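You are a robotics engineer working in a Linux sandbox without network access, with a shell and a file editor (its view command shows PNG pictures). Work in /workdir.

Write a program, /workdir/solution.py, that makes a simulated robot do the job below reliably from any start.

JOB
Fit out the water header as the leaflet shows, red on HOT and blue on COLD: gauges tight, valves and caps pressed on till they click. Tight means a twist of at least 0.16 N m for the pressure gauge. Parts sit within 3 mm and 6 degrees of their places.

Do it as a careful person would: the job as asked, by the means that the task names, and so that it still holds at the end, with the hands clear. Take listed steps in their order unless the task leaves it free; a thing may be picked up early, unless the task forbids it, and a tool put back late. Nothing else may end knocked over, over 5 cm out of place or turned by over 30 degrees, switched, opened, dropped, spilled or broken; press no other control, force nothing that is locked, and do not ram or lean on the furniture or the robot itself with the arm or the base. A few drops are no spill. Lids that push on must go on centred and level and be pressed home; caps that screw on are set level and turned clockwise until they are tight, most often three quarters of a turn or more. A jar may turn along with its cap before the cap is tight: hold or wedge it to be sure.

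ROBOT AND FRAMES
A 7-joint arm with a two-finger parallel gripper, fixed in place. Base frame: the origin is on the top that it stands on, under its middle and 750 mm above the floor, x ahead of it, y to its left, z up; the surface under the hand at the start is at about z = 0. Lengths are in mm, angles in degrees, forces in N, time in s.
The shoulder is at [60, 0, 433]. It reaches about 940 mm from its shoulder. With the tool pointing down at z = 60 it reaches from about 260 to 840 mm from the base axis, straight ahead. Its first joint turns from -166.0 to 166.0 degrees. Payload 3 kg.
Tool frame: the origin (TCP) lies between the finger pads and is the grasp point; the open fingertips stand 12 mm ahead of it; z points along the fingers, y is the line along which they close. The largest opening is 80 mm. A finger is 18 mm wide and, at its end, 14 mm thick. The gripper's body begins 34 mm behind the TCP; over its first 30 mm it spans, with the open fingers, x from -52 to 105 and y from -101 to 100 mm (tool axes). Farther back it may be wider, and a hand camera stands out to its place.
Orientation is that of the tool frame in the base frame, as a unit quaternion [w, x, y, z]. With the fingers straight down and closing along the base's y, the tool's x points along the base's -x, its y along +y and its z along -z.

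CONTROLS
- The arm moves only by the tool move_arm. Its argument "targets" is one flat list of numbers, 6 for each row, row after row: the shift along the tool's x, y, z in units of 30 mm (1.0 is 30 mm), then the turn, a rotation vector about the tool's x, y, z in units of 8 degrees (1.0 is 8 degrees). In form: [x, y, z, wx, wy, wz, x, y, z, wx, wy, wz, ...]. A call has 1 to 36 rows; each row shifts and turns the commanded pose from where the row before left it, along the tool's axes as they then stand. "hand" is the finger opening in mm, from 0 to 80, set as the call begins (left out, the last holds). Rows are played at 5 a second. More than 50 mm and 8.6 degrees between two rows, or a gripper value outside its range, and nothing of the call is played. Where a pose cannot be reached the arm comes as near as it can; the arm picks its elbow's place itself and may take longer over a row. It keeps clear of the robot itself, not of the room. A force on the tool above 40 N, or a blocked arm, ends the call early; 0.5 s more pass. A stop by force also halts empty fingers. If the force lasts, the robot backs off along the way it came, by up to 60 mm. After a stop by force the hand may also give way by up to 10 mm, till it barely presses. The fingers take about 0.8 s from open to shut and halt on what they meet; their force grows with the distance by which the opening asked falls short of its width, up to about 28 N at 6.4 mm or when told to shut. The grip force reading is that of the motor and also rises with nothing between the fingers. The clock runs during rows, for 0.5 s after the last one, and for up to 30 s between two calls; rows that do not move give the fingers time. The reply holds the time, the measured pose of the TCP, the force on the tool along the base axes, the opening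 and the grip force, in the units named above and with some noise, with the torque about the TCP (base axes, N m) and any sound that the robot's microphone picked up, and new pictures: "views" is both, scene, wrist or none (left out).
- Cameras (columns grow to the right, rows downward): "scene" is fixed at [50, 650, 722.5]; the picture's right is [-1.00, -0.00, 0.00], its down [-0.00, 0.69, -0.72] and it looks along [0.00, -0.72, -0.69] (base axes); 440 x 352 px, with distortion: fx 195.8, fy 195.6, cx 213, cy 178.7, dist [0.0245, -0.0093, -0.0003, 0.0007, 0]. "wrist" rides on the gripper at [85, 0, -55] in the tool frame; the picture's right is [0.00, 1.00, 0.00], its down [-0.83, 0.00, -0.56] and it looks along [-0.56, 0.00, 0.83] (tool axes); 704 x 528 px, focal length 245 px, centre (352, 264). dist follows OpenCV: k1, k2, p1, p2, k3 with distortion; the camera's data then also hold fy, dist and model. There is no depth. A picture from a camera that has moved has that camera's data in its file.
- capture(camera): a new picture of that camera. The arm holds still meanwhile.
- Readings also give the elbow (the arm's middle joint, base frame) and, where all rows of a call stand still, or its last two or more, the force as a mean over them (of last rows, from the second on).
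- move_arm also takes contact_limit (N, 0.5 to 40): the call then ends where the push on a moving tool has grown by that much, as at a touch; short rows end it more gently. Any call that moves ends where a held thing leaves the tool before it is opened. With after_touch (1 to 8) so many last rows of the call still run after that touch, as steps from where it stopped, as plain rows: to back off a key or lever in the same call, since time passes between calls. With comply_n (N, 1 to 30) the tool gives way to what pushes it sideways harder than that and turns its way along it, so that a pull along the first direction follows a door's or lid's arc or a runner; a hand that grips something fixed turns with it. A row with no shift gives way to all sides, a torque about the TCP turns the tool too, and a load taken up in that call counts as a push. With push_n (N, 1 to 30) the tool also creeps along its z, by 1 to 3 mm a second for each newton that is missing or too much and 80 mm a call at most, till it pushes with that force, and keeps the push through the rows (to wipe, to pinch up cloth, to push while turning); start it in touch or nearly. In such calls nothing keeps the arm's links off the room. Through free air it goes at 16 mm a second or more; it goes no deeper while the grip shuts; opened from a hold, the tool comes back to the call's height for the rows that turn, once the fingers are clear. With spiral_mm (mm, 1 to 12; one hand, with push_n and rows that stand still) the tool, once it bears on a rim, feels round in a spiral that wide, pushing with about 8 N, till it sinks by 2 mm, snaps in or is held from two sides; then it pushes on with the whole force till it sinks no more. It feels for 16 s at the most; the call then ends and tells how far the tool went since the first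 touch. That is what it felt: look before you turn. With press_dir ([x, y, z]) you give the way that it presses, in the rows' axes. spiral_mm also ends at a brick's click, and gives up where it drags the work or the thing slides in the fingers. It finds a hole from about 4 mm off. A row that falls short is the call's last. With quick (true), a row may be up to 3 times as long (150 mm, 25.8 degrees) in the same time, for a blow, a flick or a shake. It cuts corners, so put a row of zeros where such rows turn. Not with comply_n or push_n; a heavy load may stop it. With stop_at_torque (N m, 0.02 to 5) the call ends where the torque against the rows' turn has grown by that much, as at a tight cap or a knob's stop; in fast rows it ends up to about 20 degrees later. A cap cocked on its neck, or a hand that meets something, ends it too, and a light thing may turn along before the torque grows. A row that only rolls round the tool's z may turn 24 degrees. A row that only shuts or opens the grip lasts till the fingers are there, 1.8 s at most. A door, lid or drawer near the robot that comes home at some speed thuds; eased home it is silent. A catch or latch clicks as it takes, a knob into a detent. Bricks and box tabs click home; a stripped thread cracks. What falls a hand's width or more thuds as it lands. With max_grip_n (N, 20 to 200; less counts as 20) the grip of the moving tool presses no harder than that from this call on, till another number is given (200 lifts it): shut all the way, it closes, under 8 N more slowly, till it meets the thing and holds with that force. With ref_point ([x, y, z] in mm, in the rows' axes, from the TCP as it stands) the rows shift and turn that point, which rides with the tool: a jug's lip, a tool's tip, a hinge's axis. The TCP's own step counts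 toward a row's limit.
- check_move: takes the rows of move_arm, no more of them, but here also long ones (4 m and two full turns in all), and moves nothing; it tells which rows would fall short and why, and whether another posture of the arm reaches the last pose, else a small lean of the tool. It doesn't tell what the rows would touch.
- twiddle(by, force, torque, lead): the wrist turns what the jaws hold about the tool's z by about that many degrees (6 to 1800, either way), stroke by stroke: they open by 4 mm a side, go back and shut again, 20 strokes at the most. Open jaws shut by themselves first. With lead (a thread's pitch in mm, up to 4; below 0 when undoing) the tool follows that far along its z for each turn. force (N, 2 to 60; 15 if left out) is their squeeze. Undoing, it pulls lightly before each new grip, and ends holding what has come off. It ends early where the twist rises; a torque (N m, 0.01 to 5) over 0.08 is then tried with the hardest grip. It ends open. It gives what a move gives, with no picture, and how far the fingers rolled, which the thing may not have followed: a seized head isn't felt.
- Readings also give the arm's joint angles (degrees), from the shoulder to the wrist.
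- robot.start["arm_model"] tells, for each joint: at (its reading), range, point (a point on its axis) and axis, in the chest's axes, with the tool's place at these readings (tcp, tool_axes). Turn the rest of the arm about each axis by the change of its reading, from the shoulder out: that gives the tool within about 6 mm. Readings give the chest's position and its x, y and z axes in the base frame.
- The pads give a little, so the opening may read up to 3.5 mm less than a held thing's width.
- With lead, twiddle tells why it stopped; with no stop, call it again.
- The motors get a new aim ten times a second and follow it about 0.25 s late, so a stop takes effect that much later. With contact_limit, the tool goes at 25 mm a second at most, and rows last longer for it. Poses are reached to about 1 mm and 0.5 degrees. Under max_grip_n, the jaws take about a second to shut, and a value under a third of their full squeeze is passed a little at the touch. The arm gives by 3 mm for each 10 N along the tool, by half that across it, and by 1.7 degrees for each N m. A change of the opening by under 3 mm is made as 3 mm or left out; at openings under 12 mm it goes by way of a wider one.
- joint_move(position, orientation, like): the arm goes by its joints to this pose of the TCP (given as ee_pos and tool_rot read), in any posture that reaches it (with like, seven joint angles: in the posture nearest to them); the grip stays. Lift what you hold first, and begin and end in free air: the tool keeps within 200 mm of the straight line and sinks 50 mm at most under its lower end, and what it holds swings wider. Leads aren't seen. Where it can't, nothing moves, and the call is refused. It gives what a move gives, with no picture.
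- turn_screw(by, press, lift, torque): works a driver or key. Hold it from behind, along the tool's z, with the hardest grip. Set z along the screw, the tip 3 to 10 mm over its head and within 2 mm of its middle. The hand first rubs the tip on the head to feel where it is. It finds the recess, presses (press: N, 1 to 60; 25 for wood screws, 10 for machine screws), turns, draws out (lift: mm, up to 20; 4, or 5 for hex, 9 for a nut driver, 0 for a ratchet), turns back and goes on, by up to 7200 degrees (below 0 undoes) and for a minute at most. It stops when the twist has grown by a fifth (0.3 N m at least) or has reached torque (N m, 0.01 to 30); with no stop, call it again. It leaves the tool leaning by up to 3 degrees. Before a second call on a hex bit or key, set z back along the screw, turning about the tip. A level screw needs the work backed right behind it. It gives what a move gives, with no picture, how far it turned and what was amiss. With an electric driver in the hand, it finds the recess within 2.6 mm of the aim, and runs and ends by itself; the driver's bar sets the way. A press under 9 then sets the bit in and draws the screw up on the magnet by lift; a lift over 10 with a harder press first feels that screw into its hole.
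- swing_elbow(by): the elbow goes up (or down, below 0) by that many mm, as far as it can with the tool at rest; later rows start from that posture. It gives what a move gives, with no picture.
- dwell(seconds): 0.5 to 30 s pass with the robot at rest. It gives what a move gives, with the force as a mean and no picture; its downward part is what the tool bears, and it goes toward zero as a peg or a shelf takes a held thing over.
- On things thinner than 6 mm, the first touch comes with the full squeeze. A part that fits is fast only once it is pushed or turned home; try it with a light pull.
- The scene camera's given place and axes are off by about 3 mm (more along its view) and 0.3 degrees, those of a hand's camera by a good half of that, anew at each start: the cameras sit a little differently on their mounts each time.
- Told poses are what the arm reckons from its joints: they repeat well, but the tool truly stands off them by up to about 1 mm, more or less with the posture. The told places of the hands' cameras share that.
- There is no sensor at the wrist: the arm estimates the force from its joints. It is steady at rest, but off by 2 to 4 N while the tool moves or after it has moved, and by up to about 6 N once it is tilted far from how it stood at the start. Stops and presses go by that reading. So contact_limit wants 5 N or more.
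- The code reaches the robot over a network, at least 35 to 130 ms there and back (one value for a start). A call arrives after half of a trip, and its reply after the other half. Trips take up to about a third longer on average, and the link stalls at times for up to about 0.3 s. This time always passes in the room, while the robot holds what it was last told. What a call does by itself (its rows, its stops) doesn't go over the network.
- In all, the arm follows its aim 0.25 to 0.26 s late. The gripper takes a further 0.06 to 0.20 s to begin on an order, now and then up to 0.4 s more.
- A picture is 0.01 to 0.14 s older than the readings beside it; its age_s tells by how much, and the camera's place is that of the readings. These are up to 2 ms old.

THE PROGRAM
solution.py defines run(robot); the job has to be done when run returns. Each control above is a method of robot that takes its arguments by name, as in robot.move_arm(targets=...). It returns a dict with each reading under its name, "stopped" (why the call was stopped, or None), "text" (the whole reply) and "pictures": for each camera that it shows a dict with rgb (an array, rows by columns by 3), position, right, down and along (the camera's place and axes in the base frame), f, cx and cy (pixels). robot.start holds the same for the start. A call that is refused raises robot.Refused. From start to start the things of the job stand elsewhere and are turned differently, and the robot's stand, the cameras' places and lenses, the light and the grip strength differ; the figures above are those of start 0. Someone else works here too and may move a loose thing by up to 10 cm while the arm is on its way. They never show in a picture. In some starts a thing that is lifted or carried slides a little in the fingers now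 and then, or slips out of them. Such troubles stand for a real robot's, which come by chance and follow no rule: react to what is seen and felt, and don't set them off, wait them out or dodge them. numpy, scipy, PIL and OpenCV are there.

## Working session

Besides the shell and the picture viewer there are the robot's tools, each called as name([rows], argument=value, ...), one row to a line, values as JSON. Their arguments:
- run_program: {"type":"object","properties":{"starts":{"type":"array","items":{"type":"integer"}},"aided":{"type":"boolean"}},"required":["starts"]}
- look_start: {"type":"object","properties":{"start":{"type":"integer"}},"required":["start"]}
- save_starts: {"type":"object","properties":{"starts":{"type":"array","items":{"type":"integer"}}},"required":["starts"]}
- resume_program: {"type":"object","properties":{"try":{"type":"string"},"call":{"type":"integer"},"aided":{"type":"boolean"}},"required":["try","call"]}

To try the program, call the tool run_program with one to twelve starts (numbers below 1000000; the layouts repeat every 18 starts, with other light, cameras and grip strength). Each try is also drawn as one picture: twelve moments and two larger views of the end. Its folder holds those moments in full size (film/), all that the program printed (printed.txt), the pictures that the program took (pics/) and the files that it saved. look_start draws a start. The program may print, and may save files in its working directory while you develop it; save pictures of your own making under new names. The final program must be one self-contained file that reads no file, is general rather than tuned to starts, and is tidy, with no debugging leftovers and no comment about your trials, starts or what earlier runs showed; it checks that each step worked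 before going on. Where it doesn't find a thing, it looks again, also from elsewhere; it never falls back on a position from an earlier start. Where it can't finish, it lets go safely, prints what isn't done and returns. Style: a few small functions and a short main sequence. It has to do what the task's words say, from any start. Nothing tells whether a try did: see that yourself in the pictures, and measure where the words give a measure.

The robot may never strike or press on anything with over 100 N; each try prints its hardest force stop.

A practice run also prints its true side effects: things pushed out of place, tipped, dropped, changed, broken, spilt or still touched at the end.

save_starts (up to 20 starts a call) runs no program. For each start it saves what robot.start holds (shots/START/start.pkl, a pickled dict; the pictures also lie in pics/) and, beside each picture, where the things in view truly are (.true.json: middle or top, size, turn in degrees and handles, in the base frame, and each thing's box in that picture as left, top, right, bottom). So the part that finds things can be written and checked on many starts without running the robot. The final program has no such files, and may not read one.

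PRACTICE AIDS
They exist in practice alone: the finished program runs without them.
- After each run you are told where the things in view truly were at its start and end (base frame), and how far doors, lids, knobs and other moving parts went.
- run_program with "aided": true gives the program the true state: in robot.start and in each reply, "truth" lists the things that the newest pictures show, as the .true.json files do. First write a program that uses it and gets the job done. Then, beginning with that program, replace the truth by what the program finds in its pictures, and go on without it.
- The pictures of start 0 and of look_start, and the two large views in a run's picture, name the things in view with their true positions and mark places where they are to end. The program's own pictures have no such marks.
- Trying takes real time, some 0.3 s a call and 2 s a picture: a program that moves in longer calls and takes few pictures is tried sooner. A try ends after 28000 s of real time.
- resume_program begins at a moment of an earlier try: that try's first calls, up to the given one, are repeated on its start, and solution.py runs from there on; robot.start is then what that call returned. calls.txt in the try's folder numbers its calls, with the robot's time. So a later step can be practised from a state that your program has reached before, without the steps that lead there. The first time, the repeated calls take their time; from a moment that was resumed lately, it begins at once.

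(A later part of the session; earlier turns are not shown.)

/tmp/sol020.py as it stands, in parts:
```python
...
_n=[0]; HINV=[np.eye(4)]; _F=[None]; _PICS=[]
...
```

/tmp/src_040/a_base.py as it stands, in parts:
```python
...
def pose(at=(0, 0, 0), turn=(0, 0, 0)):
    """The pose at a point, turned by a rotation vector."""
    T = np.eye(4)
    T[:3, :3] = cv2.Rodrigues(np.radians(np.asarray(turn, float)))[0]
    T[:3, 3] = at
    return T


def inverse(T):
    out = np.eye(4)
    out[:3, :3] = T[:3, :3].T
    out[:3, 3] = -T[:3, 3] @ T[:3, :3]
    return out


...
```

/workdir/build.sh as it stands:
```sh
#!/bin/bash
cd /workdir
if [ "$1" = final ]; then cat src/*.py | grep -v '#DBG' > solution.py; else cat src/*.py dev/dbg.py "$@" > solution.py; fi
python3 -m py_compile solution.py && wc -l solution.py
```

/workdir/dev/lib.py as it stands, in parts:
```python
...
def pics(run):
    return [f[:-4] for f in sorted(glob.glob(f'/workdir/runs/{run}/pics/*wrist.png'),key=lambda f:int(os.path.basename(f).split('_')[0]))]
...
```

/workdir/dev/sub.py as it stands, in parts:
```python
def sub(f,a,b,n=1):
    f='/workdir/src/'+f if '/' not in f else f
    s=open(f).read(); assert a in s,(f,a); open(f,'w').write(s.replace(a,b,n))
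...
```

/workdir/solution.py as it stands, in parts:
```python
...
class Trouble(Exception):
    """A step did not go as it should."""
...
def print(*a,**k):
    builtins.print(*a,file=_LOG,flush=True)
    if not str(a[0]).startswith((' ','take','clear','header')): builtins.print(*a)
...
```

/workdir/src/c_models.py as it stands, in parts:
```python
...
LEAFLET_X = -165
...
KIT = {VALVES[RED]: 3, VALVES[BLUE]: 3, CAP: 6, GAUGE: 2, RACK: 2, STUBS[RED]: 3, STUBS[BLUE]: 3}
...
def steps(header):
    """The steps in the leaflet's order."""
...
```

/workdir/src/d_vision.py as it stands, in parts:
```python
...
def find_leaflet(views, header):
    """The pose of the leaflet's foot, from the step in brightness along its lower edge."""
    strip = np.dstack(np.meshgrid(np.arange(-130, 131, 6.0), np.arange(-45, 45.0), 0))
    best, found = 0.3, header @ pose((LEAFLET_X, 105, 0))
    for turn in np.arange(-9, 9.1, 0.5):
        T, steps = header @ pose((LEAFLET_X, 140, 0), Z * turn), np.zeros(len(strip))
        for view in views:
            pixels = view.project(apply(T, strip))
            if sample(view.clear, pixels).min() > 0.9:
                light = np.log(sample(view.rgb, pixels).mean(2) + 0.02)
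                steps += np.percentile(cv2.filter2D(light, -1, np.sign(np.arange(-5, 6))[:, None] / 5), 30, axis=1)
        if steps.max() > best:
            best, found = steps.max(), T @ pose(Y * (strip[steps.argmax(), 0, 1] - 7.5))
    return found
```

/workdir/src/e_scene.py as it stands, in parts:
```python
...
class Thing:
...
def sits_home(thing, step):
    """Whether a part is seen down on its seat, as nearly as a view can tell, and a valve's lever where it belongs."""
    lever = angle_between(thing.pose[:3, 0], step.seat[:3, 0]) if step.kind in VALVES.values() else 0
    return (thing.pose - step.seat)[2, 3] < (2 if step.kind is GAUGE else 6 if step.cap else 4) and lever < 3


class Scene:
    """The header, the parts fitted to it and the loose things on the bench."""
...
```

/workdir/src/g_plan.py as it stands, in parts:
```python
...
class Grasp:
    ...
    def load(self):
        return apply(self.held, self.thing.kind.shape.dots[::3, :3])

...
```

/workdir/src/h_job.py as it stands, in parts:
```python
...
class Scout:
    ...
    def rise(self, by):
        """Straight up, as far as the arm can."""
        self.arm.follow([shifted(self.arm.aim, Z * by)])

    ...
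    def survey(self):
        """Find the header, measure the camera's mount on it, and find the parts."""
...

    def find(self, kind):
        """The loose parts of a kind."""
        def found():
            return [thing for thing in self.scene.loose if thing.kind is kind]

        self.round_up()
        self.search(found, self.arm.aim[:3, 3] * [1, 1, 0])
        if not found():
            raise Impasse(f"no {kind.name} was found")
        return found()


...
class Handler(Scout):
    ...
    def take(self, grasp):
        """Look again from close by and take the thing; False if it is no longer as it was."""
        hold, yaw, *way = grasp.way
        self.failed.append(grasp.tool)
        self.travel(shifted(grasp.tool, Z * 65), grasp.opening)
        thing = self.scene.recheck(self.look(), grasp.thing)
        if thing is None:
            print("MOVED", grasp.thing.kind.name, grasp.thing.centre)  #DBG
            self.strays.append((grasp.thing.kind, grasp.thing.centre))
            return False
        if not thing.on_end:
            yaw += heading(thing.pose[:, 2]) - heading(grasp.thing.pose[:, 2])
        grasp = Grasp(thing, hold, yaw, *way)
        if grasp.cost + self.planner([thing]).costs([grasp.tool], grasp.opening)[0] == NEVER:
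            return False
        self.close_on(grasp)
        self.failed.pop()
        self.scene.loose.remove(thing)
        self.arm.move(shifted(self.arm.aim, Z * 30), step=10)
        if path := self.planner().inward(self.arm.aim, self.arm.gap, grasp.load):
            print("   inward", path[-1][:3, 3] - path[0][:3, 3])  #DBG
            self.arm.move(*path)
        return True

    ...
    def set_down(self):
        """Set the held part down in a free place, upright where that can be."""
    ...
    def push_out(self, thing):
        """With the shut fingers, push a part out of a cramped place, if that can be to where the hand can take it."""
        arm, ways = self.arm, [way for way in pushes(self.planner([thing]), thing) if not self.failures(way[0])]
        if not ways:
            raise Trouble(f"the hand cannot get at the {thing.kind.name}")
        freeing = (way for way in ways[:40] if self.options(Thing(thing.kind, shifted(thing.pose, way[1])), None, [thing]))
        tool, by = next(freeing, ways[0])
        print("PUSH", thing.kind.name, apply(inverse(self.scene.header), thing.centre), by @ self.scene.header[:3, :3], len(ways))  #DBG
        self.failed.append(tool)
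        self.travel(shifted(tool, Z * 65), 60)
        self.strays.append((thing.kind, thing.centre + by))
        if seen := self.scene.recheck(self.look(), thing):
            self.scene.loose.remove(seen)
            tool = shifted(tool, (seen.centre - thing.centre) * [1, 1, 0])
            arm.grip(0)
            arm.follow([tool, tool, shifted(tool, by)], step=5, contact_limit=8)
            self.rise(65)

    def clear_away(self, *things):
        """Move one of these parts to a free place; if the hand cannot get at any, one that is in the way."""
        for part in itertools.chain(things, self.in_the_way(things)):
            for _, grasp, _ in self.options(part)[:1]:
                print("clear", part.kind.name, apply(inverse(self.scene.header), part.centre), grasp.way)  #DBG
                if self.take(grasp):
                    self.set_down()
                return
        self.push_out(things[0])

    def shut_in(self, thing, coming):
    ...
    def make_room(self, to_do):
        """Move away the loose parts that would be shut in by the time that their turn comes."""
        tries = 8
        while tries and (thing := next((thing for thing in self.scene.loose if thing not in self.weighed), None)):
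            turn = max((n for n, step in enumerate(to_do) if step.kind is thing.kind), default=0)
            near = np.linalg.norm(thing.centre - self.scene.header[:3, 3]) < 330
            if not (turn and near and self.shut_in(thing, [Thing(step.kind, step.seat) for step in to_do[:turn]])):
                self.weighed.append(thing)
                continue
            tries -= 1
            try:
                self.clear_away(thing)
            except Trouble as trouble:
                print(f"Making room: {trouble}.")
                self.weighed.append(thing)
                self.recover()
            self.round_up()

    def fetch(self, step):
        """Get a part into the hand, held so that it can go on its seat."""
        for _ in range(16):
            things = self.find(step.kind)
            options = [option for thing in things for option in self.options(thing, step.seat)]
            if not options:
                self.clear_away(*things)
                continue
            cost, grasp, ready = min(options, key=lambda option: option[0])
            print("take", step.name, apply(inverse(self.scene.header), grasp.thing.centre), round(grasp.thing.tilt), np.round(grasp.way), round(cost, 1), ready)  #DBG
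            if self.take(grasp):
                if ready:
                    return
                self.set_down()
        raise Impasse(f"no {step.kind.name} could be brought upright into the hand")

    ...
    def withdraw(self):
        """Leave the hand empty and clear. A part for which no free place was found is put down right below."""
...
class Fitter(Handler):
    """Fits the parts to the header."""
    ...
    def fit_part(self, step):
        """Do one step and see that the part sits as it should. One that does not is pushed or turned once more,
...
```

```bash
cd /workdir; grep -h "twiddle" runs/046_*/log.txt | cut -c1-420 | head -30; grep -h screwed runs/046_*/log.txt; grep -n twiddle runs/046_start4000/calls.txt | cut -c1-400
```

```text
 #75 twiddle {'by': 720, 'force': 15, 'lead': 1.5, 'torque': 0.25} t 165.4 p [164.6  42.4  90.1] F [1.3, 1.1, -0.3] gap 74.4 j [ 29  49 -27 108  39  32 110]  {'fingers rolled': '720.0', 'strokes': '5'}
 #76 twiddle {'by': 720, 'force': 15, 'lead': 1.5, 'torque': 0.25} t 202.7 p [165.5  42.6  89.5] F [0.7, 0.5, -1.3] gap 74.4 j [ 17  46 -15 109  23  29  58] the twist at the wrist rose to the torque asked for {'fingers rolled': '312.0', 'strokes': '4'}
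 #114 twiddle {'by': 720, 'force': 15, 'lead': 1.5, 'torque': 0.25} t 298.4 p [164.8 -41.4  90.8] F [1.0, 0.4, 0.4] gap 74.4 j [ 26  43 -27 120  44  26 101]  {'fingers rolled': '720.0', 'strokes': '5'}
 #115 twiddle {'by': 720, 'force': 15, 'lead': 1.5, 'torque': 0.25} t 336.2 p [164.5 -41.   89.7] F [0.7, 1.3, -1.4] gap 75.3 j [ 14  40 -16 122  28  22  52] the twist at the wrist rose to the torque asked for {'fingers rolled': '322.0', 'strokes': '4'}
 #123 twiddle {'by': 720, 'force': 15, 'lead': 1.5, 'torque': 0.25} t 234.3 p [165.2  41.8  90.2] F [0.7, 0.5, -0.4] gap 74.2 j [ 37  39 -25 129  46  22 107]  {'fingers rolled': '720.0', 'strokes': '5'}
 #124 twiddle {'by': 720, 'force': 15, 'lead': 1.5, 'torque': 0.25} t 272.2 p [165.7  42.1  88.2] F [-0.4, 0.1, 0.7] gap 74.5 j [ 23  36 -14 130  30  17  58] the twist at the wrist rose to the torque asked for {'fingers rolled': '312.0', 'strokes': '4'}
 #167 twiddle {'by': 720, 'force': 15, 'lead': 1.5, 'torque': 0.25} t 380.0 p [165.6 -41.5  91.2] F [-0.6, 0.8, -1.2] gap 73.6 j [ 30  33 -22 139  52  16  95]  {'fingers rolled': '720.0', 'strokes': '5'}
 #168 twiddle {'by': 720, 'force': 15, 'lead': 1.5, 'torque': 0.25} t 417.8 p [165.5 -41.9  89.9] F [-0.2, 0.8, -0.1] gap 73.4 j [ 17  31 -12 141  35  11  48] the twist at the wrist rose to the torque asked for {'fingers rolled': '322.0', 'strokes': '4'}
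 #86 twiddle {'by': 720, 'force': 15, 'lead': 1.5, 'torque': 0.25} t 191.8 p [164.1  41.5  90.8] F [0.0, 1.0, -0.1] gap 73.6 j [  8  35   4 130  -8  16 -25]  {'fingers rolled': '720.0', 'strokes': '6'}
 #87 twiddle {'by': 720, 'force': 15, 'lead': 1.5, 'torque': 0.25} t 230.8 p [164.4  42.2  89.8] F [-0.4, 1.8, -1.2] gap 73.6 j [ 10  35   3 130  -5  15 -25] the twist at the wrist rose to the torque asked for {'fingers rolled': '354.0', 'strokes': '5'}
 #120 twiddle {'by': 720, 'force': 15, 'lead': 1.5, 'torque': 0.25} t 317.2 p [165.1 -41.8  91. ] F [0.4, 1.8, 2.3] gap 74.4 j [ 40  34 -24 139  53  16 105]  {'fingers rolled': '720.0', 'strokes': '5'}
 #121 twiddle {'by': 720, 'force': 15, 'lead': 1.5, 'torque': 0.25} t 355.3 p [164.1 -42.   90.2] F [0.4, 0.6, 0.8] gap 74.4 j [ 26  31 -12 141  35  11  56] the twist at the wrist rose to the torque asked for {'fingers rolled': '312.0', 'strokes': '4'}
 #63 twiddle {'by': 720, 'force': 15, 'lead': 1.5, 'torque': 0.25} t 139.3 p [164.9  41.2  90.6] F [0.2, -0.3, -0.1] gap 73.6 j [-10  49 -32 112  48  32 105]  {'fingers rolled': '720.0', 'strokes': '5'}
 #64 twiddle {'by': 720, 'force': 15, 'lead': 1.5, 'torque': 0.25} t 177.2 p [164.9  41.3  88.9] F [0.3, -0.7, 0.5] gap 73.3 j [-20  46 -22 113  35  28  50] the twist at the wrist rose to the torque asked for {'fingers rolled': '312.0', 'strokes': '4'}
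 #109 twiddle {'by': 720, 'force': 15, 'lead': 1.5, 'torque': 0.25} t 284.8 p [164.8 -42.   90.1] F [-1.1, -0.3, -0.2] gap 74.2 j [-14  44 -32 122  53  28  95]  {'fingers rolled': '720.0', 'strokes': '5'}
 #110 twiddle {'by': 720, 'force': 15, 'lead': 1.5, 'torque': 0.25} t 322.9 p [165.  -42.5  89.2] F [-0.8, -0.9, -0.3] gap 74.6 j [-25  40 -22 124  42  22  42] the twist at the wrist rose to the torque asked for {'fingers rolled': '322.0', 'strokes': '4'}
 #113 twiddle {'by': 720, 'force': 15, 'lead': 1.5, 'torque': 0.25} t 248.8 p [164.4  41.9  89.2] F [-0.5, 0.6, 1.5] gap 74.2 j [ -7  28  -1 147   3   4 -12]  {'fingers rolled': '720.0', 'strokes': '6'}
 #114 twiddle {'by': 720, 'force': 15, 'lead': 1.5, 'torque': 0.25} t 286.5 p [164.6  42.5  87.9] F [0.2, -1.2, 0.8] gap 74.5 j [ -7  29  -1 147   5   3 -13] the twist at the wrist rose to the torque asked for {'fingers rolled': '344.0', 'strokes': '5'}
 #133 twiddle {'by': 720, 'force': 15, 'lead': 1.5, 'torque': 0.25} t 364.3 p [164.8 -42.5  89.1] F [0.4, 1.2, 0.8] gap 74.4 j [ -8  25   0 160   8  -6 -13]  {'fingers rolled': '720.0', 'strokes': '6'}
 #134 twiddle {'by': 720, 'force': 15, 'lead': 1.5, 'torque': 0.25} t 393.6 p [164.6 -41.6  88.1] F [0.2, 0.2, 1.6] gap 74.2 j [  4  26  -1 154  62   0  57] the twist at the wrist rose to the torque asked for {'fingers rolled': '303.0', 'strokes': '4'}
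 #54 twiddle {'by': 720, 'force': 15, 'lead': 1.5, 'torque': 0.25} t 131.3 p [164.8  41.7  89.6] F [0.4, -0.8, 1.8] gap 74.3 j [ -5  46 -32 118  50  29 105]  {'fingers rolled': '720.0', 'strokes': '5'}
 #55 twiddle {'by': 720, 'force': 15, 'lead': 1.5, 'torque': 0.25} t 178.0 p [164.6  41.8  88.2] F [0.3, -0.8, -0.4] gap 74.5 j [-37  39  -3 122   6  18 -35] the twist at the wrist rose to the torque asked for {'fingers rolled': '364.0', 'strokes': '5'}
 #85 twiddle {'by': 720, 'force': 15, 'lead': 1.5, 'torque': 0.25} t 280.8 p [165.1 -42.1  91.1] F [1.1, -1.0, 0.3] gap 73.4 j [ -9  40 -30 130  56  23  96]  {'fingers rolled': '720.0', 'strokes': '5'}
 #86 twiddle {'by': 720, 'force': 15, 'lead': 1.5, 'torque': 0.25} t 319.0 p [164.8 -42.   89.3] F [-0.3, -1.1, 0.7] gap 73.6 j [-20  37 -21 131  45  18  45] the twist at the wrist rose to the torque asked for {'fingers rolled': '323.0', 'strokes': '4'}
 #88 twiddle {'by': 720, 'force': 15, 'lead': 1.5, 'torque': 0.25} t 208.1 p [164.8  42.5  90. ] F [1.4, -0.2, 0.4] gap 74.2 j [ -7  28  -1 147   3   5  -9]  {'fingers rolled': '720.0', 'strokes': '6'}
 #89 twiddle {'by': 720, 'force': 15, 'lead': 1.5, 'torque': 0.25} t 247.1 p [164.8  43.1  88.2] F [2.4, 0.8, -1.0] gap 74.5 j [ -6  29  -2 146   3   5  -9] the twist at the wrist rose to the torque asked for {'fingers rolled': '334.0', 'strokes': '5'}
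 #129 twiddle {'by': 720, 'force': 15, 'lead': 1.5, 'torque': 0.25} t 360.9 p [164.8 -40.6  89.5] F [2.0, -0.7, 0.5] gap 73.7 j [ -8  25   0 160  10  -5 -16]  {'fingers rolled': '720.0', 'strokes': '6'}
 #130 twiddle {'by': 720, 'force': 15, 'lead': 1.5, 'torque': 0.25} t 400.5 p [164.9 -41.2  87.7] F [1.2, -0.7, -0.7] gap 73.4 j [-10  25   1 160   6  -7 -20] the twist at the wrist rose to the torque asked for {'fingers rolled': '354.0', 'strokes': '5'}
 #84 twiddle {'by': 720, 'force': 15, 'lead': 1.5, 'torque': 0.25} t 191.5 p [165.   42.3  90.9] F [0.5, -0.5, -0.5] gap 73.5 j [  3  37   4 125  -8  18 -28]  {'fingers rolled': '720.0', 'strokes': '6'}
 #85 twiddle {'by': 720, 'force': 15, 'lead': 1.5, 'torque': 0.25} t 231.8 p [165.   42.1  88.9] F [-0.3, 0.6, 0.0] gap 73.5 j [  0  38   7 124 -12  18 -33] the twist at the wrist rose to the torque asked for {'fingers rolled': '354.0', 'strokes': '5'}
   screwed 57.46801884508926 True
   screwed 56.61381918741147 True
   screwed 54.87618089457512 True
   screwed 57.096690513558165 True
   screwed 57.824667040017175 True
   screwed 58.16714898099384 True
   screwed 56.04068509500988 True
   screwed 57.56700076666246 True
   screwed 55.48393291322131 True
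   screwed 55.56163679216647 True
   screwed 56.0654865697675 True
   screwed 56.811811079182185 True
   screwed 55.888655983645116 True
   screwed 55.73864505430028 True
   screwed 55.95460736911543 True
   screwed 56.359517458397 True
   screwed 55.87365061748762 True
   screwed 56.78437238516747 True
75:75 165.4 s twiddle
76:76 202.7 s twiddle
114:114 298.4 s twiddle
115:115 336.2 s twiddle
```

```bash
cd /workdir; cp -r src /tmp/src_046; python3 - <<'E'
exec(open('/workdir/dev/sub.py').read())
sub('src/e_scene.py','and lever < 3','and lever < 2.5')
sub('src/h_job.py','''        """With the shut fingers, push a part out of a cramped place, if that can be to where the hand can take it."""
''','''        """With the shut fingers, push a part out of a cramped place, best to where the hand can take it.
        False if there is no way to."""
''')
sub('src/h_job.py','''            raise Trouble(f"the hand cannot get at the {thing.kind.name}")
''','''            return False
''')
sub('src/h_job.py','''            self.rise(65)

    def clear_away(self, *things):
        """Move one of these parts to a free place; if the hand cannot get at any, one that is in the way."""
''','''            self.rise(65)
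        return True

    def clear_away(self, *things):
        """Move one of these parts to a free place, or else one that is in their way. False if the hand can get at none."""
''')
sub('src/h_job.py','''                    self.set_down()
                return
        self.push_out(things[0])
''','''                    self.set_down()
                return True
        return self.push_out(things[0])
''')
sub('src/h_job.py','''            try:
                self.clear_away(thing)
            except Trouble as trouble:''','''            try:
                if not self.clear_away(thing):
                    self.weighed.append(thing)
            except Trouble as trouble:''')
sub('src/h_job.py','''            if not options:
                self.clear_away(*things)
                continue
''','''            if not options:
                if not self.clear_away(*things):
                    self.doubt(things[0])
                continue
''')
sub('src/h_job.py','''    def find(self, kind):
''','''    def doubt(self, thing):
        """Forget a part that seems to be out of the hand's reach, so that it is sought anew."""
        print(f"The hand cannot get at a {thing.kind.name}; looking again.")
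        self.scene.loose.remove(thing)
        self.scene.refuted.append(thing.centre)
        self.strays.append((thing.kind, thing.centre))

    def find(self, kind):
''')
sub('src/h_job.py','f"no {kind.name} was found"','f"no {kind.name} was found within the hand\'s reach"')
sub('src/d_vision.py','''    """The pose of the leaflet's foot, from the step in brightness along its lower edge."""
''','''    """The pose of the leaflet's foot, from the step in brightness along its lower edge.
    Where no edge shows, the hand is kept out of all the room behind the header's board."""
''')
E
./build.sh final; python3 -m pyflakes solution.py 2>&1 | head; awk '{ if (length($0) > 120) n++ ; if (length($0)>m) m=length($0)} END {print n, m}' solution.py; awk 'length($0)>120 {print FILENAME": "FNR": "length($0)}' solution.py | wc -l; cat dev/resume.py; grep -n "cannot get" runs/041_start3007/log.txt | head -3; tail -5 runs/041_start3007/calls.txt
```

```text
1873 solution.py
python3.13: No module named pyflakes
23 129
23
import pickle
START=pickle.load(open('/workdir/shots/1/start.pkl','rb'))
_C=Chain
class Chain(_C):
    def __init__(s,start): _C.__init__(s,start if 'arm_model' in start else START)
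953:The cap on COLD outlet 3: the hand cannot get at the cap.
955:The cap on COLD outlet 3: the hand cannot get at the cap.
957:The cap on COLD outlet 3: the hand cannot get at the cap.
748 1370.6 s move_arm
749 1372.4 s joint_move
750 1374.1 s joint_move
751 1375.1 s move_arm
752 1375.2 s capture
```

```bash
cd /workdir; grep -n "cap on COLD outlet 3\|MOVED" runs/041_start3007/log.txt | cut -c1-200 | head -20; n=$(grep -n "cannot get" runs/041_start3007/log.txt | head -1 | cut -d: -f1); sed -n "$((n-25)),$((n+3))p" runs/041_start3007/log.txt | cut -c1-200
```

```text
155:MOVED red valve [ 474.27 -337.94   28.5 ]
259:MOVED red valve [ 473.2 -338.4   28.5]
402:MOVED blue valve [ 658.51 -268.56   28.5 ]
517:MOVED blue valve [ 403.26 -267.84   13.7 ]
548:MOVED blue valve [ 404.34 -267.99   28.5 ]
909:MOVED cap [145.46 309.44  13.65]
941:take cap on COLD outlet 3 [-276.22 -167.5    13.66] 0 [ 16. 101. -30.   0.   0.  18.   0.] 11.4 True
947:MOVED cap [138.37 247.33  13.66]
953:The cap on COLD outlet 3: the hand cannot get at the cap.
955:The cap on COLD outlet 3: the hand cannot get at the cap.
957:The cap on COLD outlet 3: the hand cannot get at the cap.
959:The cap on COLD outlet 3: the hand cannot get at the cap.
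961:The cap on COLD outlet 3: the hand cannot get at the cap.
963:The cap on COLD outlet 3: the hand cannot get at the cap.
965:The cap on COLD outlet 3: the hand cannot get at the cap.
967:The cap on COLD outlet 3: the hand cannot get at the cap.
969:The cap on COLD outlet 3: the hand cannot get at the cap.
971:Stopped: cap on COLD outlet 3 could not be fitted.
974:Not done: cap on COLD outlet 3
   site [ 0.22  0.05 -0.09]
 #721 move_arm {} t 1280.7 p [ -0.9 -42.4 203.5] F [1.1, 0.6, -2.0] gap 24.7 j [ 30   2  -8 158   1  19 -23]  
 #722 move_arm {'contact_limit': 7} t 1284.3 p [ -0.9 -41.9 178.6] F [1.5, 0.8, -0.3] gap 24.7 j [ 29   8  -7 158   3  15 -25] stopped in row 15: the force on the tool changed by as much as was asked;
   foot 157.87602663430326 mouth 174.5 seat 155.5
 #723 move_arm {} t 1285.5 p [ -0.9 -41.4 178.1] F [2.3, 0.2, 6.7] gap 24.7 j [ 29   8  -7 158   3  14 -25]  
 #724 move_arm {} t 1286.8 p [ -0.4 -41.7 176.7] F [2.3, -1.9, 11.5] gap 24.7 j [ 29   8  -7 158   3  14 -24]  {'heard': 'snap'}
   pressed 155.9793409866604 snap 11.5
 #725 move_arm {} t 1287.8 p [ -0.6 -41.9 177. ] F [3.2, -1.6, 2.5] gap 24.7 j [ 29   8  -7 158   3  14 -24]  
 #726 move_arm {'hand': 44.0} t 1289.2 p [ -0.6 -41.9 177. ] F [1.8, -0.4, -1.1] gap 43.7 j [ 29   8  -7 158   3  14 -24]  
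 #727 move_arm {} t 1290.8 p [ -1.5 -42.6 220.7] F [1.5, 1.5, -1.0] gap 43.7 j [ 29  -1  -8 159   0  22 -22]  
 #728 picture 99
   on seat 0.93 0.51 0.76
   seen cap on COLD outlet 2 [ 0.57 -0.09  1.43] [0.07 0.22 0.17]
take cap on COLD outlet 3 [-276.22 -167.5    13.66] 0 [ 16. 101. -30.   0.   0.  18.   0.] 11.4 True
 #729 move_arm {} t 1293.6 p [ -1.8 -42.5 229.5] F [1.9, -0.3, -2.3] gap 43.7 j [ 29  -3  -8 159  -1  24 -22]  
 #730 joint_move {} t 1295.9 p [-278.1 -166.9  204.8] F [0.6, 0.4, -0.1] gap 43.7 j [ 79  -4  -1 162 -15  50 -10]  
 #731 move_arm {} t 1297.3 p [-277.6 -166.4   85. ] F [0.4, 0.9, -1.8] gap 43.7 j [ 78  23  -2 157 -24  30  -2]  
 #732 picture 100
   closer 0.05 0.11
MOVED cap [138.37 247.33  13.66]
 #733 joint_move {} t 1299.3 p [-277.8 -167.   130. ] F [1.2, 0.2, -1.5] gap 43.7 j [ 77  13   0 160 -20  37  -5]  
 #734 move_arm {'hand': 80.0} t 1300.5 p [-277.6 -166.8  130. ] F [1.4, 0.1, -1.3] gap 79.8 j [ 76  13   0 160 -20  37  -5]  
 #735 joint_move {} t 1302.3 p [-294.7 -131.9  270.3] F [0.7, 0.7, -0.9] gap 79.8 j [ 70 -22   1 167   7  44  20]  
 #736 move_arm {} t 1303.3 p [-294.7 -131.8  270.1] F [0.9, 0.7, -1.0] gap 79.8 j [ 70 -22   1 167   7  44  20]  
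 #737 picture 101
The cap on COLD outlet 3: the hand cannot get at the cap.
 #738 move_arm {} t 1310.0 p [-295.  -132.   310.1] F [1.0, 0.7, -1.9] gap 79.8 j [ 69 -29   1 165   6  53  21]  
The cap on COLD outlet 3: the hand cannot get at the cap.
 #739 move_arm {} t 1317.3 p [-294.9 -131.1  349.9] F [1.5, 0.7, -1.2] gap 79.8 j [ 69 -34   2 162   6  61  21]  
```

```bash
cd /workdir; ls runs/041_start3007/pics | tail -8; ls runs/041_start3007/film | tail -5; python3 - <<'E'
import pickle,numpy as np
P=pickle.load(open('runs/041_start3007/pics.pkl','rb'))
for p in P[99:]:
    print(p['n'],[(n,T[:3,3].round(1)) for n,T in p['loose'] if n=='cap'])
from PIL import Image
import glob
fs=sorted(glob.glob('runs/041_start3007/pics/*wrist.png'))[-3:-1]
ims=[Image.open(f) for f in fs]
W=Image.new('RGB',(1408,528)); [W.paste(im,(704*i,0)) for i,im in enumerate(ims)]; W.save('view/a.png')
E
```

```text
777_wrist.json
777_wrist.png
781_wrist.json
781_wrist.png
786_wrist.json
786_wrist.png
802_wrist.json
802_wrist.png
07_578s.png
08_793s.png
09_979s.png
10_1269s.png
11_1375s.png
732 [('cap', array([1.384e+02, 2.473e+02, 1.000e-01]))]
737 []
752 [('cap', array([134.3, 215.8,   0. ]))]
```

View /workdir/view/a.png

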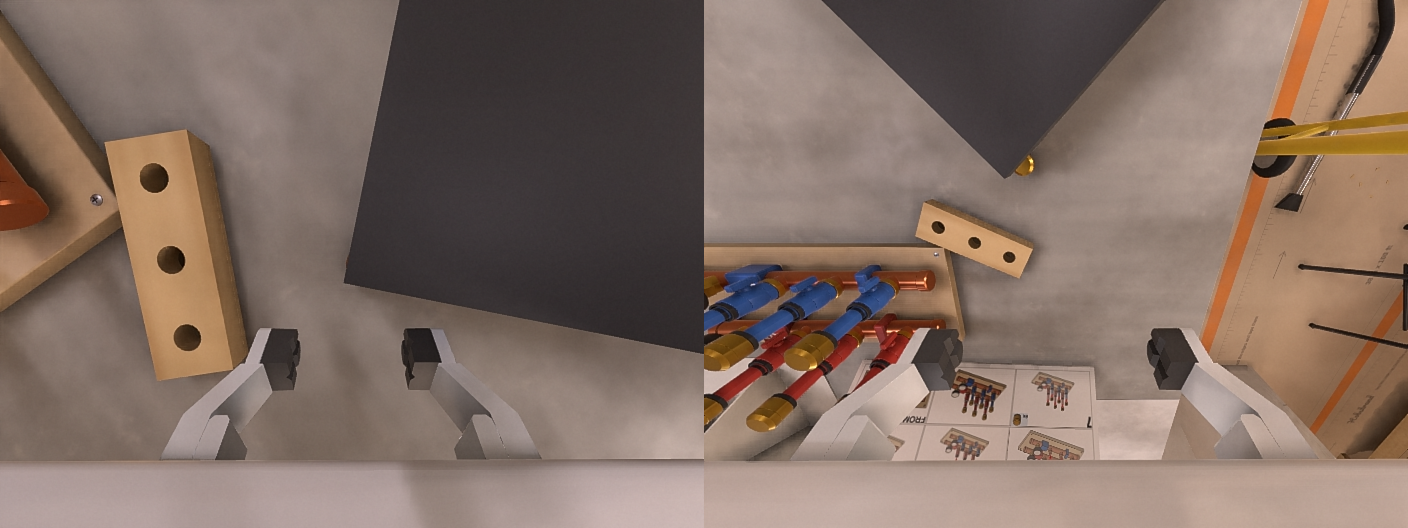

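```bash
cd /workdir; cat dev/exp_lean.py; cat > dev/exp_doubt.py <<'E'


def run(robot):
    f=Fitter(robot); P=pickle.load(open('/workdir/runs/041_start3007/pics.pkl','rb'))[100]
    S=pickle.load(open('/workdir/runs/041_start3007/survey.pkl','rb'))
    kinds={k.name:k for k in KIT}
    f.grey,f.mount=P['grey'],P['mount']; f.scene=Scene(P['header'],P['header']@pose((LEAFLET_X,105,0))); f.scene.furniture=S[4]
    HINV[0]=inverse(P['header'])
    f.scene.loose=[Thing(kinds[n],T) for n,T in P['loose']]; f.scene.fitted=[Thing(kinds[n],T) for n,T in P['fitted']]
    try:
        f.fit_part(steps(P['header'])[-1])
    except Trouble as t: print('Stopped',t)
    f.withdraw()
    print('calls',_n[0],'t',f.arm.readings['time_s'],'cpu',round(time.process_time()))
E
./build.sh dev/resume.py dev/exp_doubt.py
```

```text
def run(robot):
    import glob
    best=None
    for d in glob.glob('/workdir/runs/04[01]_*'):
        P=pickle.load(open(d+'/pics.pkl','rb'))[-1]; e=abs(P['joints']-robot.start['joint angles']).max()
        if best is None or e<best[0]: best=e,P,d
    P=best[1]; K={k.name:k for k in KIT}
    f=Fitter.__new__(Fitter); f.arm=Arm(_Spy(robot)); _F[0]=f; f.arm.readings.setdefault('wrist_force',[0,0,0])
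    f.grasp,f.strays,f.failed,f.weighed,f.parked=None,[],[],[],[]; f.grey,f.mount=P['grey'],P['mount']
    H=P['header']; HINV[0]=inverse(H); f.scene=Scene(H,H@pose((LEAFLET_X,120,0))); arm=f.arm
    f.scene.fitted=[Thing(K[a],T) for a,T in P['fitted']]
    look=f.look
    def spy():
        v=look(); tr=arm.readings['truth']; h=apply(inverse(H),[t['centre'] for t in tr]); off=h-np.c_[np.round(h[:,0]/75)*75,np.sign(h[:,1])*42,0*h[:,0]]
        print('TRUTH  ',[next((o[:2].round(1).tolist() for a,o in zip(h-off,off) if abs(o[2]-170)<2 and a[0]==x and a[1]==y),None) for y in (42,-42) for x in SPIGOT_XS],'valves',off[abs(off[:,2]-85)<2,:2].mean(0))
        return v
    f.look=spy; f.straighten()
1949 solution.py
```

resume_program(try="041_start3007", call=737)

```text
start 3007: the program ran to its end; ended at 1646 s after 236 calls; force stops 0; side effects: none; picture: runs/047_start3007/film.png
truly, at the start (base frame, mm): red pipe stub middle [271.0, 188.0, 45.0], turned -70.0 degrees; red pipe stub middle [255.0, 235.0, 45.0], turned -70.0 degrees; red pipe stub middle [238.0, 282.0, 45.0], turned -70.0 degrees; blue pipe stub middle [614.0, -107.0, 45.0], turned -14.0 degrees; blue pipe stub middle [662.0, -119.0, 45.0], turned -14.0 degrees; blue pipe stub middle [711.0, -131.0, 45.0], turned -14.0 degrees; red valve middle [351.0, 65.0, 11.0], turned 16.0 degrees; test cap middle [148.0, 311.0, 14.0], turned -118.0 degrees; red valve middle [261.0, 459.0, 11.0], turned -163.0 degrees; test cap middle [300.0, 113.0, 14.0], turned 69.0 degrees; red valve middle [300.0, 361.0, 11.0], turned 19.0 degrees; test cap middle [377.0, 329.0, 14.0], turned 15.0 degrees; blue valve middle [447.0, -246.0, 11.0], turned 88.0 degrees; test cap middle [544.0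, -397.0, 14.0], turned -176.0 degrees; blue valve middle [731.0, -274.0, 11.0], turned -173.0 degrees; test cap middle [350.0, -115.0, 14.0], turned 81.0 degrees
truly, at the end (base frame, mm): red pipe stub middle [535.0, 147.0, 134.0], turned -58.0 degrees; red pipe stub middle [481.0, 200.0, 134.0], turned -53.0 degrees; red pipe stub middle [429.0, 253.0, 134.0], turned -88.0 degrees; blue pipe stub middle [369.0, 194.0, 134.0], turned -106.0 degrees; blue pipe stub middle [422.0, 141.0, 134.0], turned -107.0 degrees; blue pipe stub middle [476.0, 88.0, 134.0], turned -8.0 degrees; red valve middle [425.0, 249.0, 85.0], turned -46.0 degrees; test cap middle [135.0, 215.0, 14.0], turned -123.0 degrees; red valve middle [531.0, 142.0, 85.0], turned -45.0 degrees; test cap middle [428.0, 254.0, 170.0], turned 108.0 degrees; red valve middle [478.0, 196.0, 85.0], turned -46.0 degrees; test cap middle [422.0, 141.0, 170.0], turned 98.0 degrees; blue valve middle [472.0, 83.0, 85.0], turned -46.0 degrees; test cap middle [535.0, 147.0, 170.0], turned -150.0 degrees; blue valve middle [365.0, 189.0, 85.0], turned -46.0 degrees; test cap middle [369.0, 194.0, 170.0], turned 64.0 degrees
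The hand cannot get at a cap; looking again.
The hand cannot get at a cap; looking again.
The hand cannot get at a cap; looking again.
VIA -141.48785794956973
VIA -137.8428718047596
VIA -141.48785794956973
VIA -137.8428718047596
VIA -141.48785794956973
VIA -137.8428718047596
Stopped no cap was found within the hand's reach
calls 236 t 1645.6 cpu 37
```

```bash
cd /workdir; ./build.sh final; for f in src/*.py; do grep -v '#DBG' $f | awk -v f=$f 'length($0)>120 {print f": "$0}'; done; python3 - <<'E'
import ast,re,collections
src=open('/workdir/solution.py').read(); t=ast.parse(src)
words=collections.Counter(re.findall(r'[A-Za-z_]\w*',src))
names=set()
for n in ast.walk(t):
    if isinstance(n,(ast.FunctionDef,ast.ClassDef)): names.add(n.name)
    if isinstance(n,ast.Name) and isinstance(n.ctx,ast.Store): names.add(n.id)
    if isinstance(n,ast.Attribute) and isinstance(n.ctx,ast.Store): names.add(n.attr)
    if isinstance(n,ast.alias): names.add(n.asname or n.name)
print([n for n in names if words[n]<2])
# unused locals / args
for f in ast.walk(t):
    if isinstance(f,ast.FunctionDef):
        st={n.id for n in ast.walk(f) if isinstance(n,ast.Name) and isinstance(n.ctx,ast.Store)}|{a.arg for a in f.args.args}
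        ld={n.id for n in ast.walk(f) if isinstance(n,ast.Name) and isinstance(n.ctx,ast.Load)}
        u=st-ld-{'_','self'}
        if u: print(f.name,u)
# attributes stored but never loaded
S={n.attr for n in ast.walk(t) if isinstance(n,ast.Attribute) and isinstance(n.ctx,ast.Store)}
L={n.attr for n in ast.walk(t) if isinstance(n,ast.Attribute) and isinstance(n.ctx,ast.Load)}
print(S-L)
print(sorted(((f.end_lineno-f.lineno+1,f.name) for f in ast.walk(t) if isinstance(f,ast.FunctionDef)),reverse=True)[:10])
E
grep -n "print(" solution.py
```

```text
1873 solution.py
src/c_models.py:                   + [taper(((x - 7, x + 7), (138, 180), 0), ((x - 7, x + 7), (176, 180), 95)) for x in (225, 479)], 3, 12)
src/c_models.py: ROBOT_STAND = Shape([block(BLACK, (-204, 151), (-134, 219), (0, 104)), drum(WHITE, 100, 330, 75, at=pose(X * 60), sides=16),
src/c_models.py: GAUGE = Kind("gauge", WHITE, [drum(BRASS, 0, 17.3, 12), drum(BLACK, 17.3, 19.3, 21.5, 24.5), drum(BLACK, 19.3, 37.8, 24.55),
src/d_vision.py:     brass = np.maximum(band(31, 65, 3) * ramp(sat, 0.42, 0.58), band(44, 68, 3) * ramp(sat, 0.15, 0.25) * ramp(val, 0.6, 0.8))
src/d_vision.py:     return np.uint8([255 * paint + 0.5 for paint in (red, blue, brass, copper, wood, black, white, np.maximum(brass, black))])
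src/e_scene.py:     fits = [Thing(kind, fit(views, kind.shape, T, frame, slack, reaches)) for T in (rough, find_lever(views, kind, rough))]
src/e_scene.py:             best = max(best, *((score(s), s) for s in (best[1] + scale * step, best[1] - scale * step)), key=lambda b: b[0])
src/e_scene.py:         return likeness(view, Thing(kind, T)) - 0.04 * (T is not kept) - 0.04 * (angle_between(T[:3, 2], before[:3, 2]) > 2)
src/e_scene.py:             yield Thing(kind, shifted(rival.pose, view.on_level(view.project(thing.centre), rival.centre[2]) - rival.centre))
src/e_scene.py:         stances = kind.stances if not usual else kind.stances[:2 if kind in VALVES.values() else kind not in STUBS.values()]
src/f_arm.py:         step = drift + (J.transpose(0, 2, 1) @ np.linalg.solve(J @ J.transpose(0, 2, 1) + 1e-3 * np.eye(6), miss))[..., 0]
src/f_arm.py:             joints = self.closer(joints, goals, np.radians(round_the_mast - joints) * [0, 0, 0.5, 0, 0.05, 0, 0] * (turn < 24))
src/g_plan.py:         return self.points[((self.points > places.min(0) - (200, 200, 90)) & (self.points < places.max(0) + 220)).all(1)]
src/g_plan.py:         """The tool at a height, drawn outward if the arm cannot fold so far; also its posture and what that has to spare."""
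src/g_plan.py:             slants = [spaced([low, high], 8)[1:] for low, high in ((start, up), (goal, over)) if (low != high)[:2, 3].any()]
src/g_plan.py:     return min(apply(tool, np.r_[finger, finger * [1, -1, 1]])[:, 2].min() - 3, apply(tool, BODY.corners)[:, 2].min() - 6)
src/g_plan.py:         holds, yaws = kind.holds[:1] if thing.tilt < 90 else kind.holds, heading(thing.pose[:, 0]) + np.arange(0, 360, 7.5)
src/g_plan.py:     costs = planner.costs(tools, grasp.opening) + [angle_between(-T[:3, 0], planner.scene.header[:3, 1]) / 60 for T in tools]
src/g_plan.py:     grid = np.dstack(np.meshgrid(np.arange(BENCH_X[0] + 100, BENCH_X[1] - 100, 20), np.arange(BENCH_Y[0] + 100, -90, 20), 0))
src/g_plan.py:             if costs.min(initial=NEVER) == NEVER or room.min() < 2 or planner.scene.from_edges(thing.centre + by, 40).any():
src/h_job.py:             self.cross(nudged(goal, pose(shoulder), (0, 0, max(0, 300 - goal[2, 3]), 0, 0, np.clip(back / 2, -30, 30))), opening)
src/h_job.py:         freeing = (way for way in ways[:40] if self.options(Thing(thing.kind, shifted(thing.pose, way[1])), None, [thing]))
src/h_job.py:         """Move one of these parts to a free place, or else one that is in their way. False if the hand can get at none."""
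['run', '__call__', 'PAINTS']
fetch {'cost'}
set()
[(29, 'fit_part'), (28, 'find_borders'), (24, '__init__'), (22, 'find_in_hand'), (21, 'take'), (20, 'survey'), (18, 'solve'), (18, 'push_out'), (18, 'paint_maps'), (18, 'make_room')]
1514:        print(f"The hand cannot get at a {thing.kind.name}; looking again.")
1679:                print(f"Making room: {trouble}.")
1831:                print(f"The {step.name}: {trouble}.")
1871:        print(f"Stopped: {trouble}.")
1873:    print("Not done: " + ", ".join(step.name for step in to_do) if to_do else "All parts are fitted.")
```

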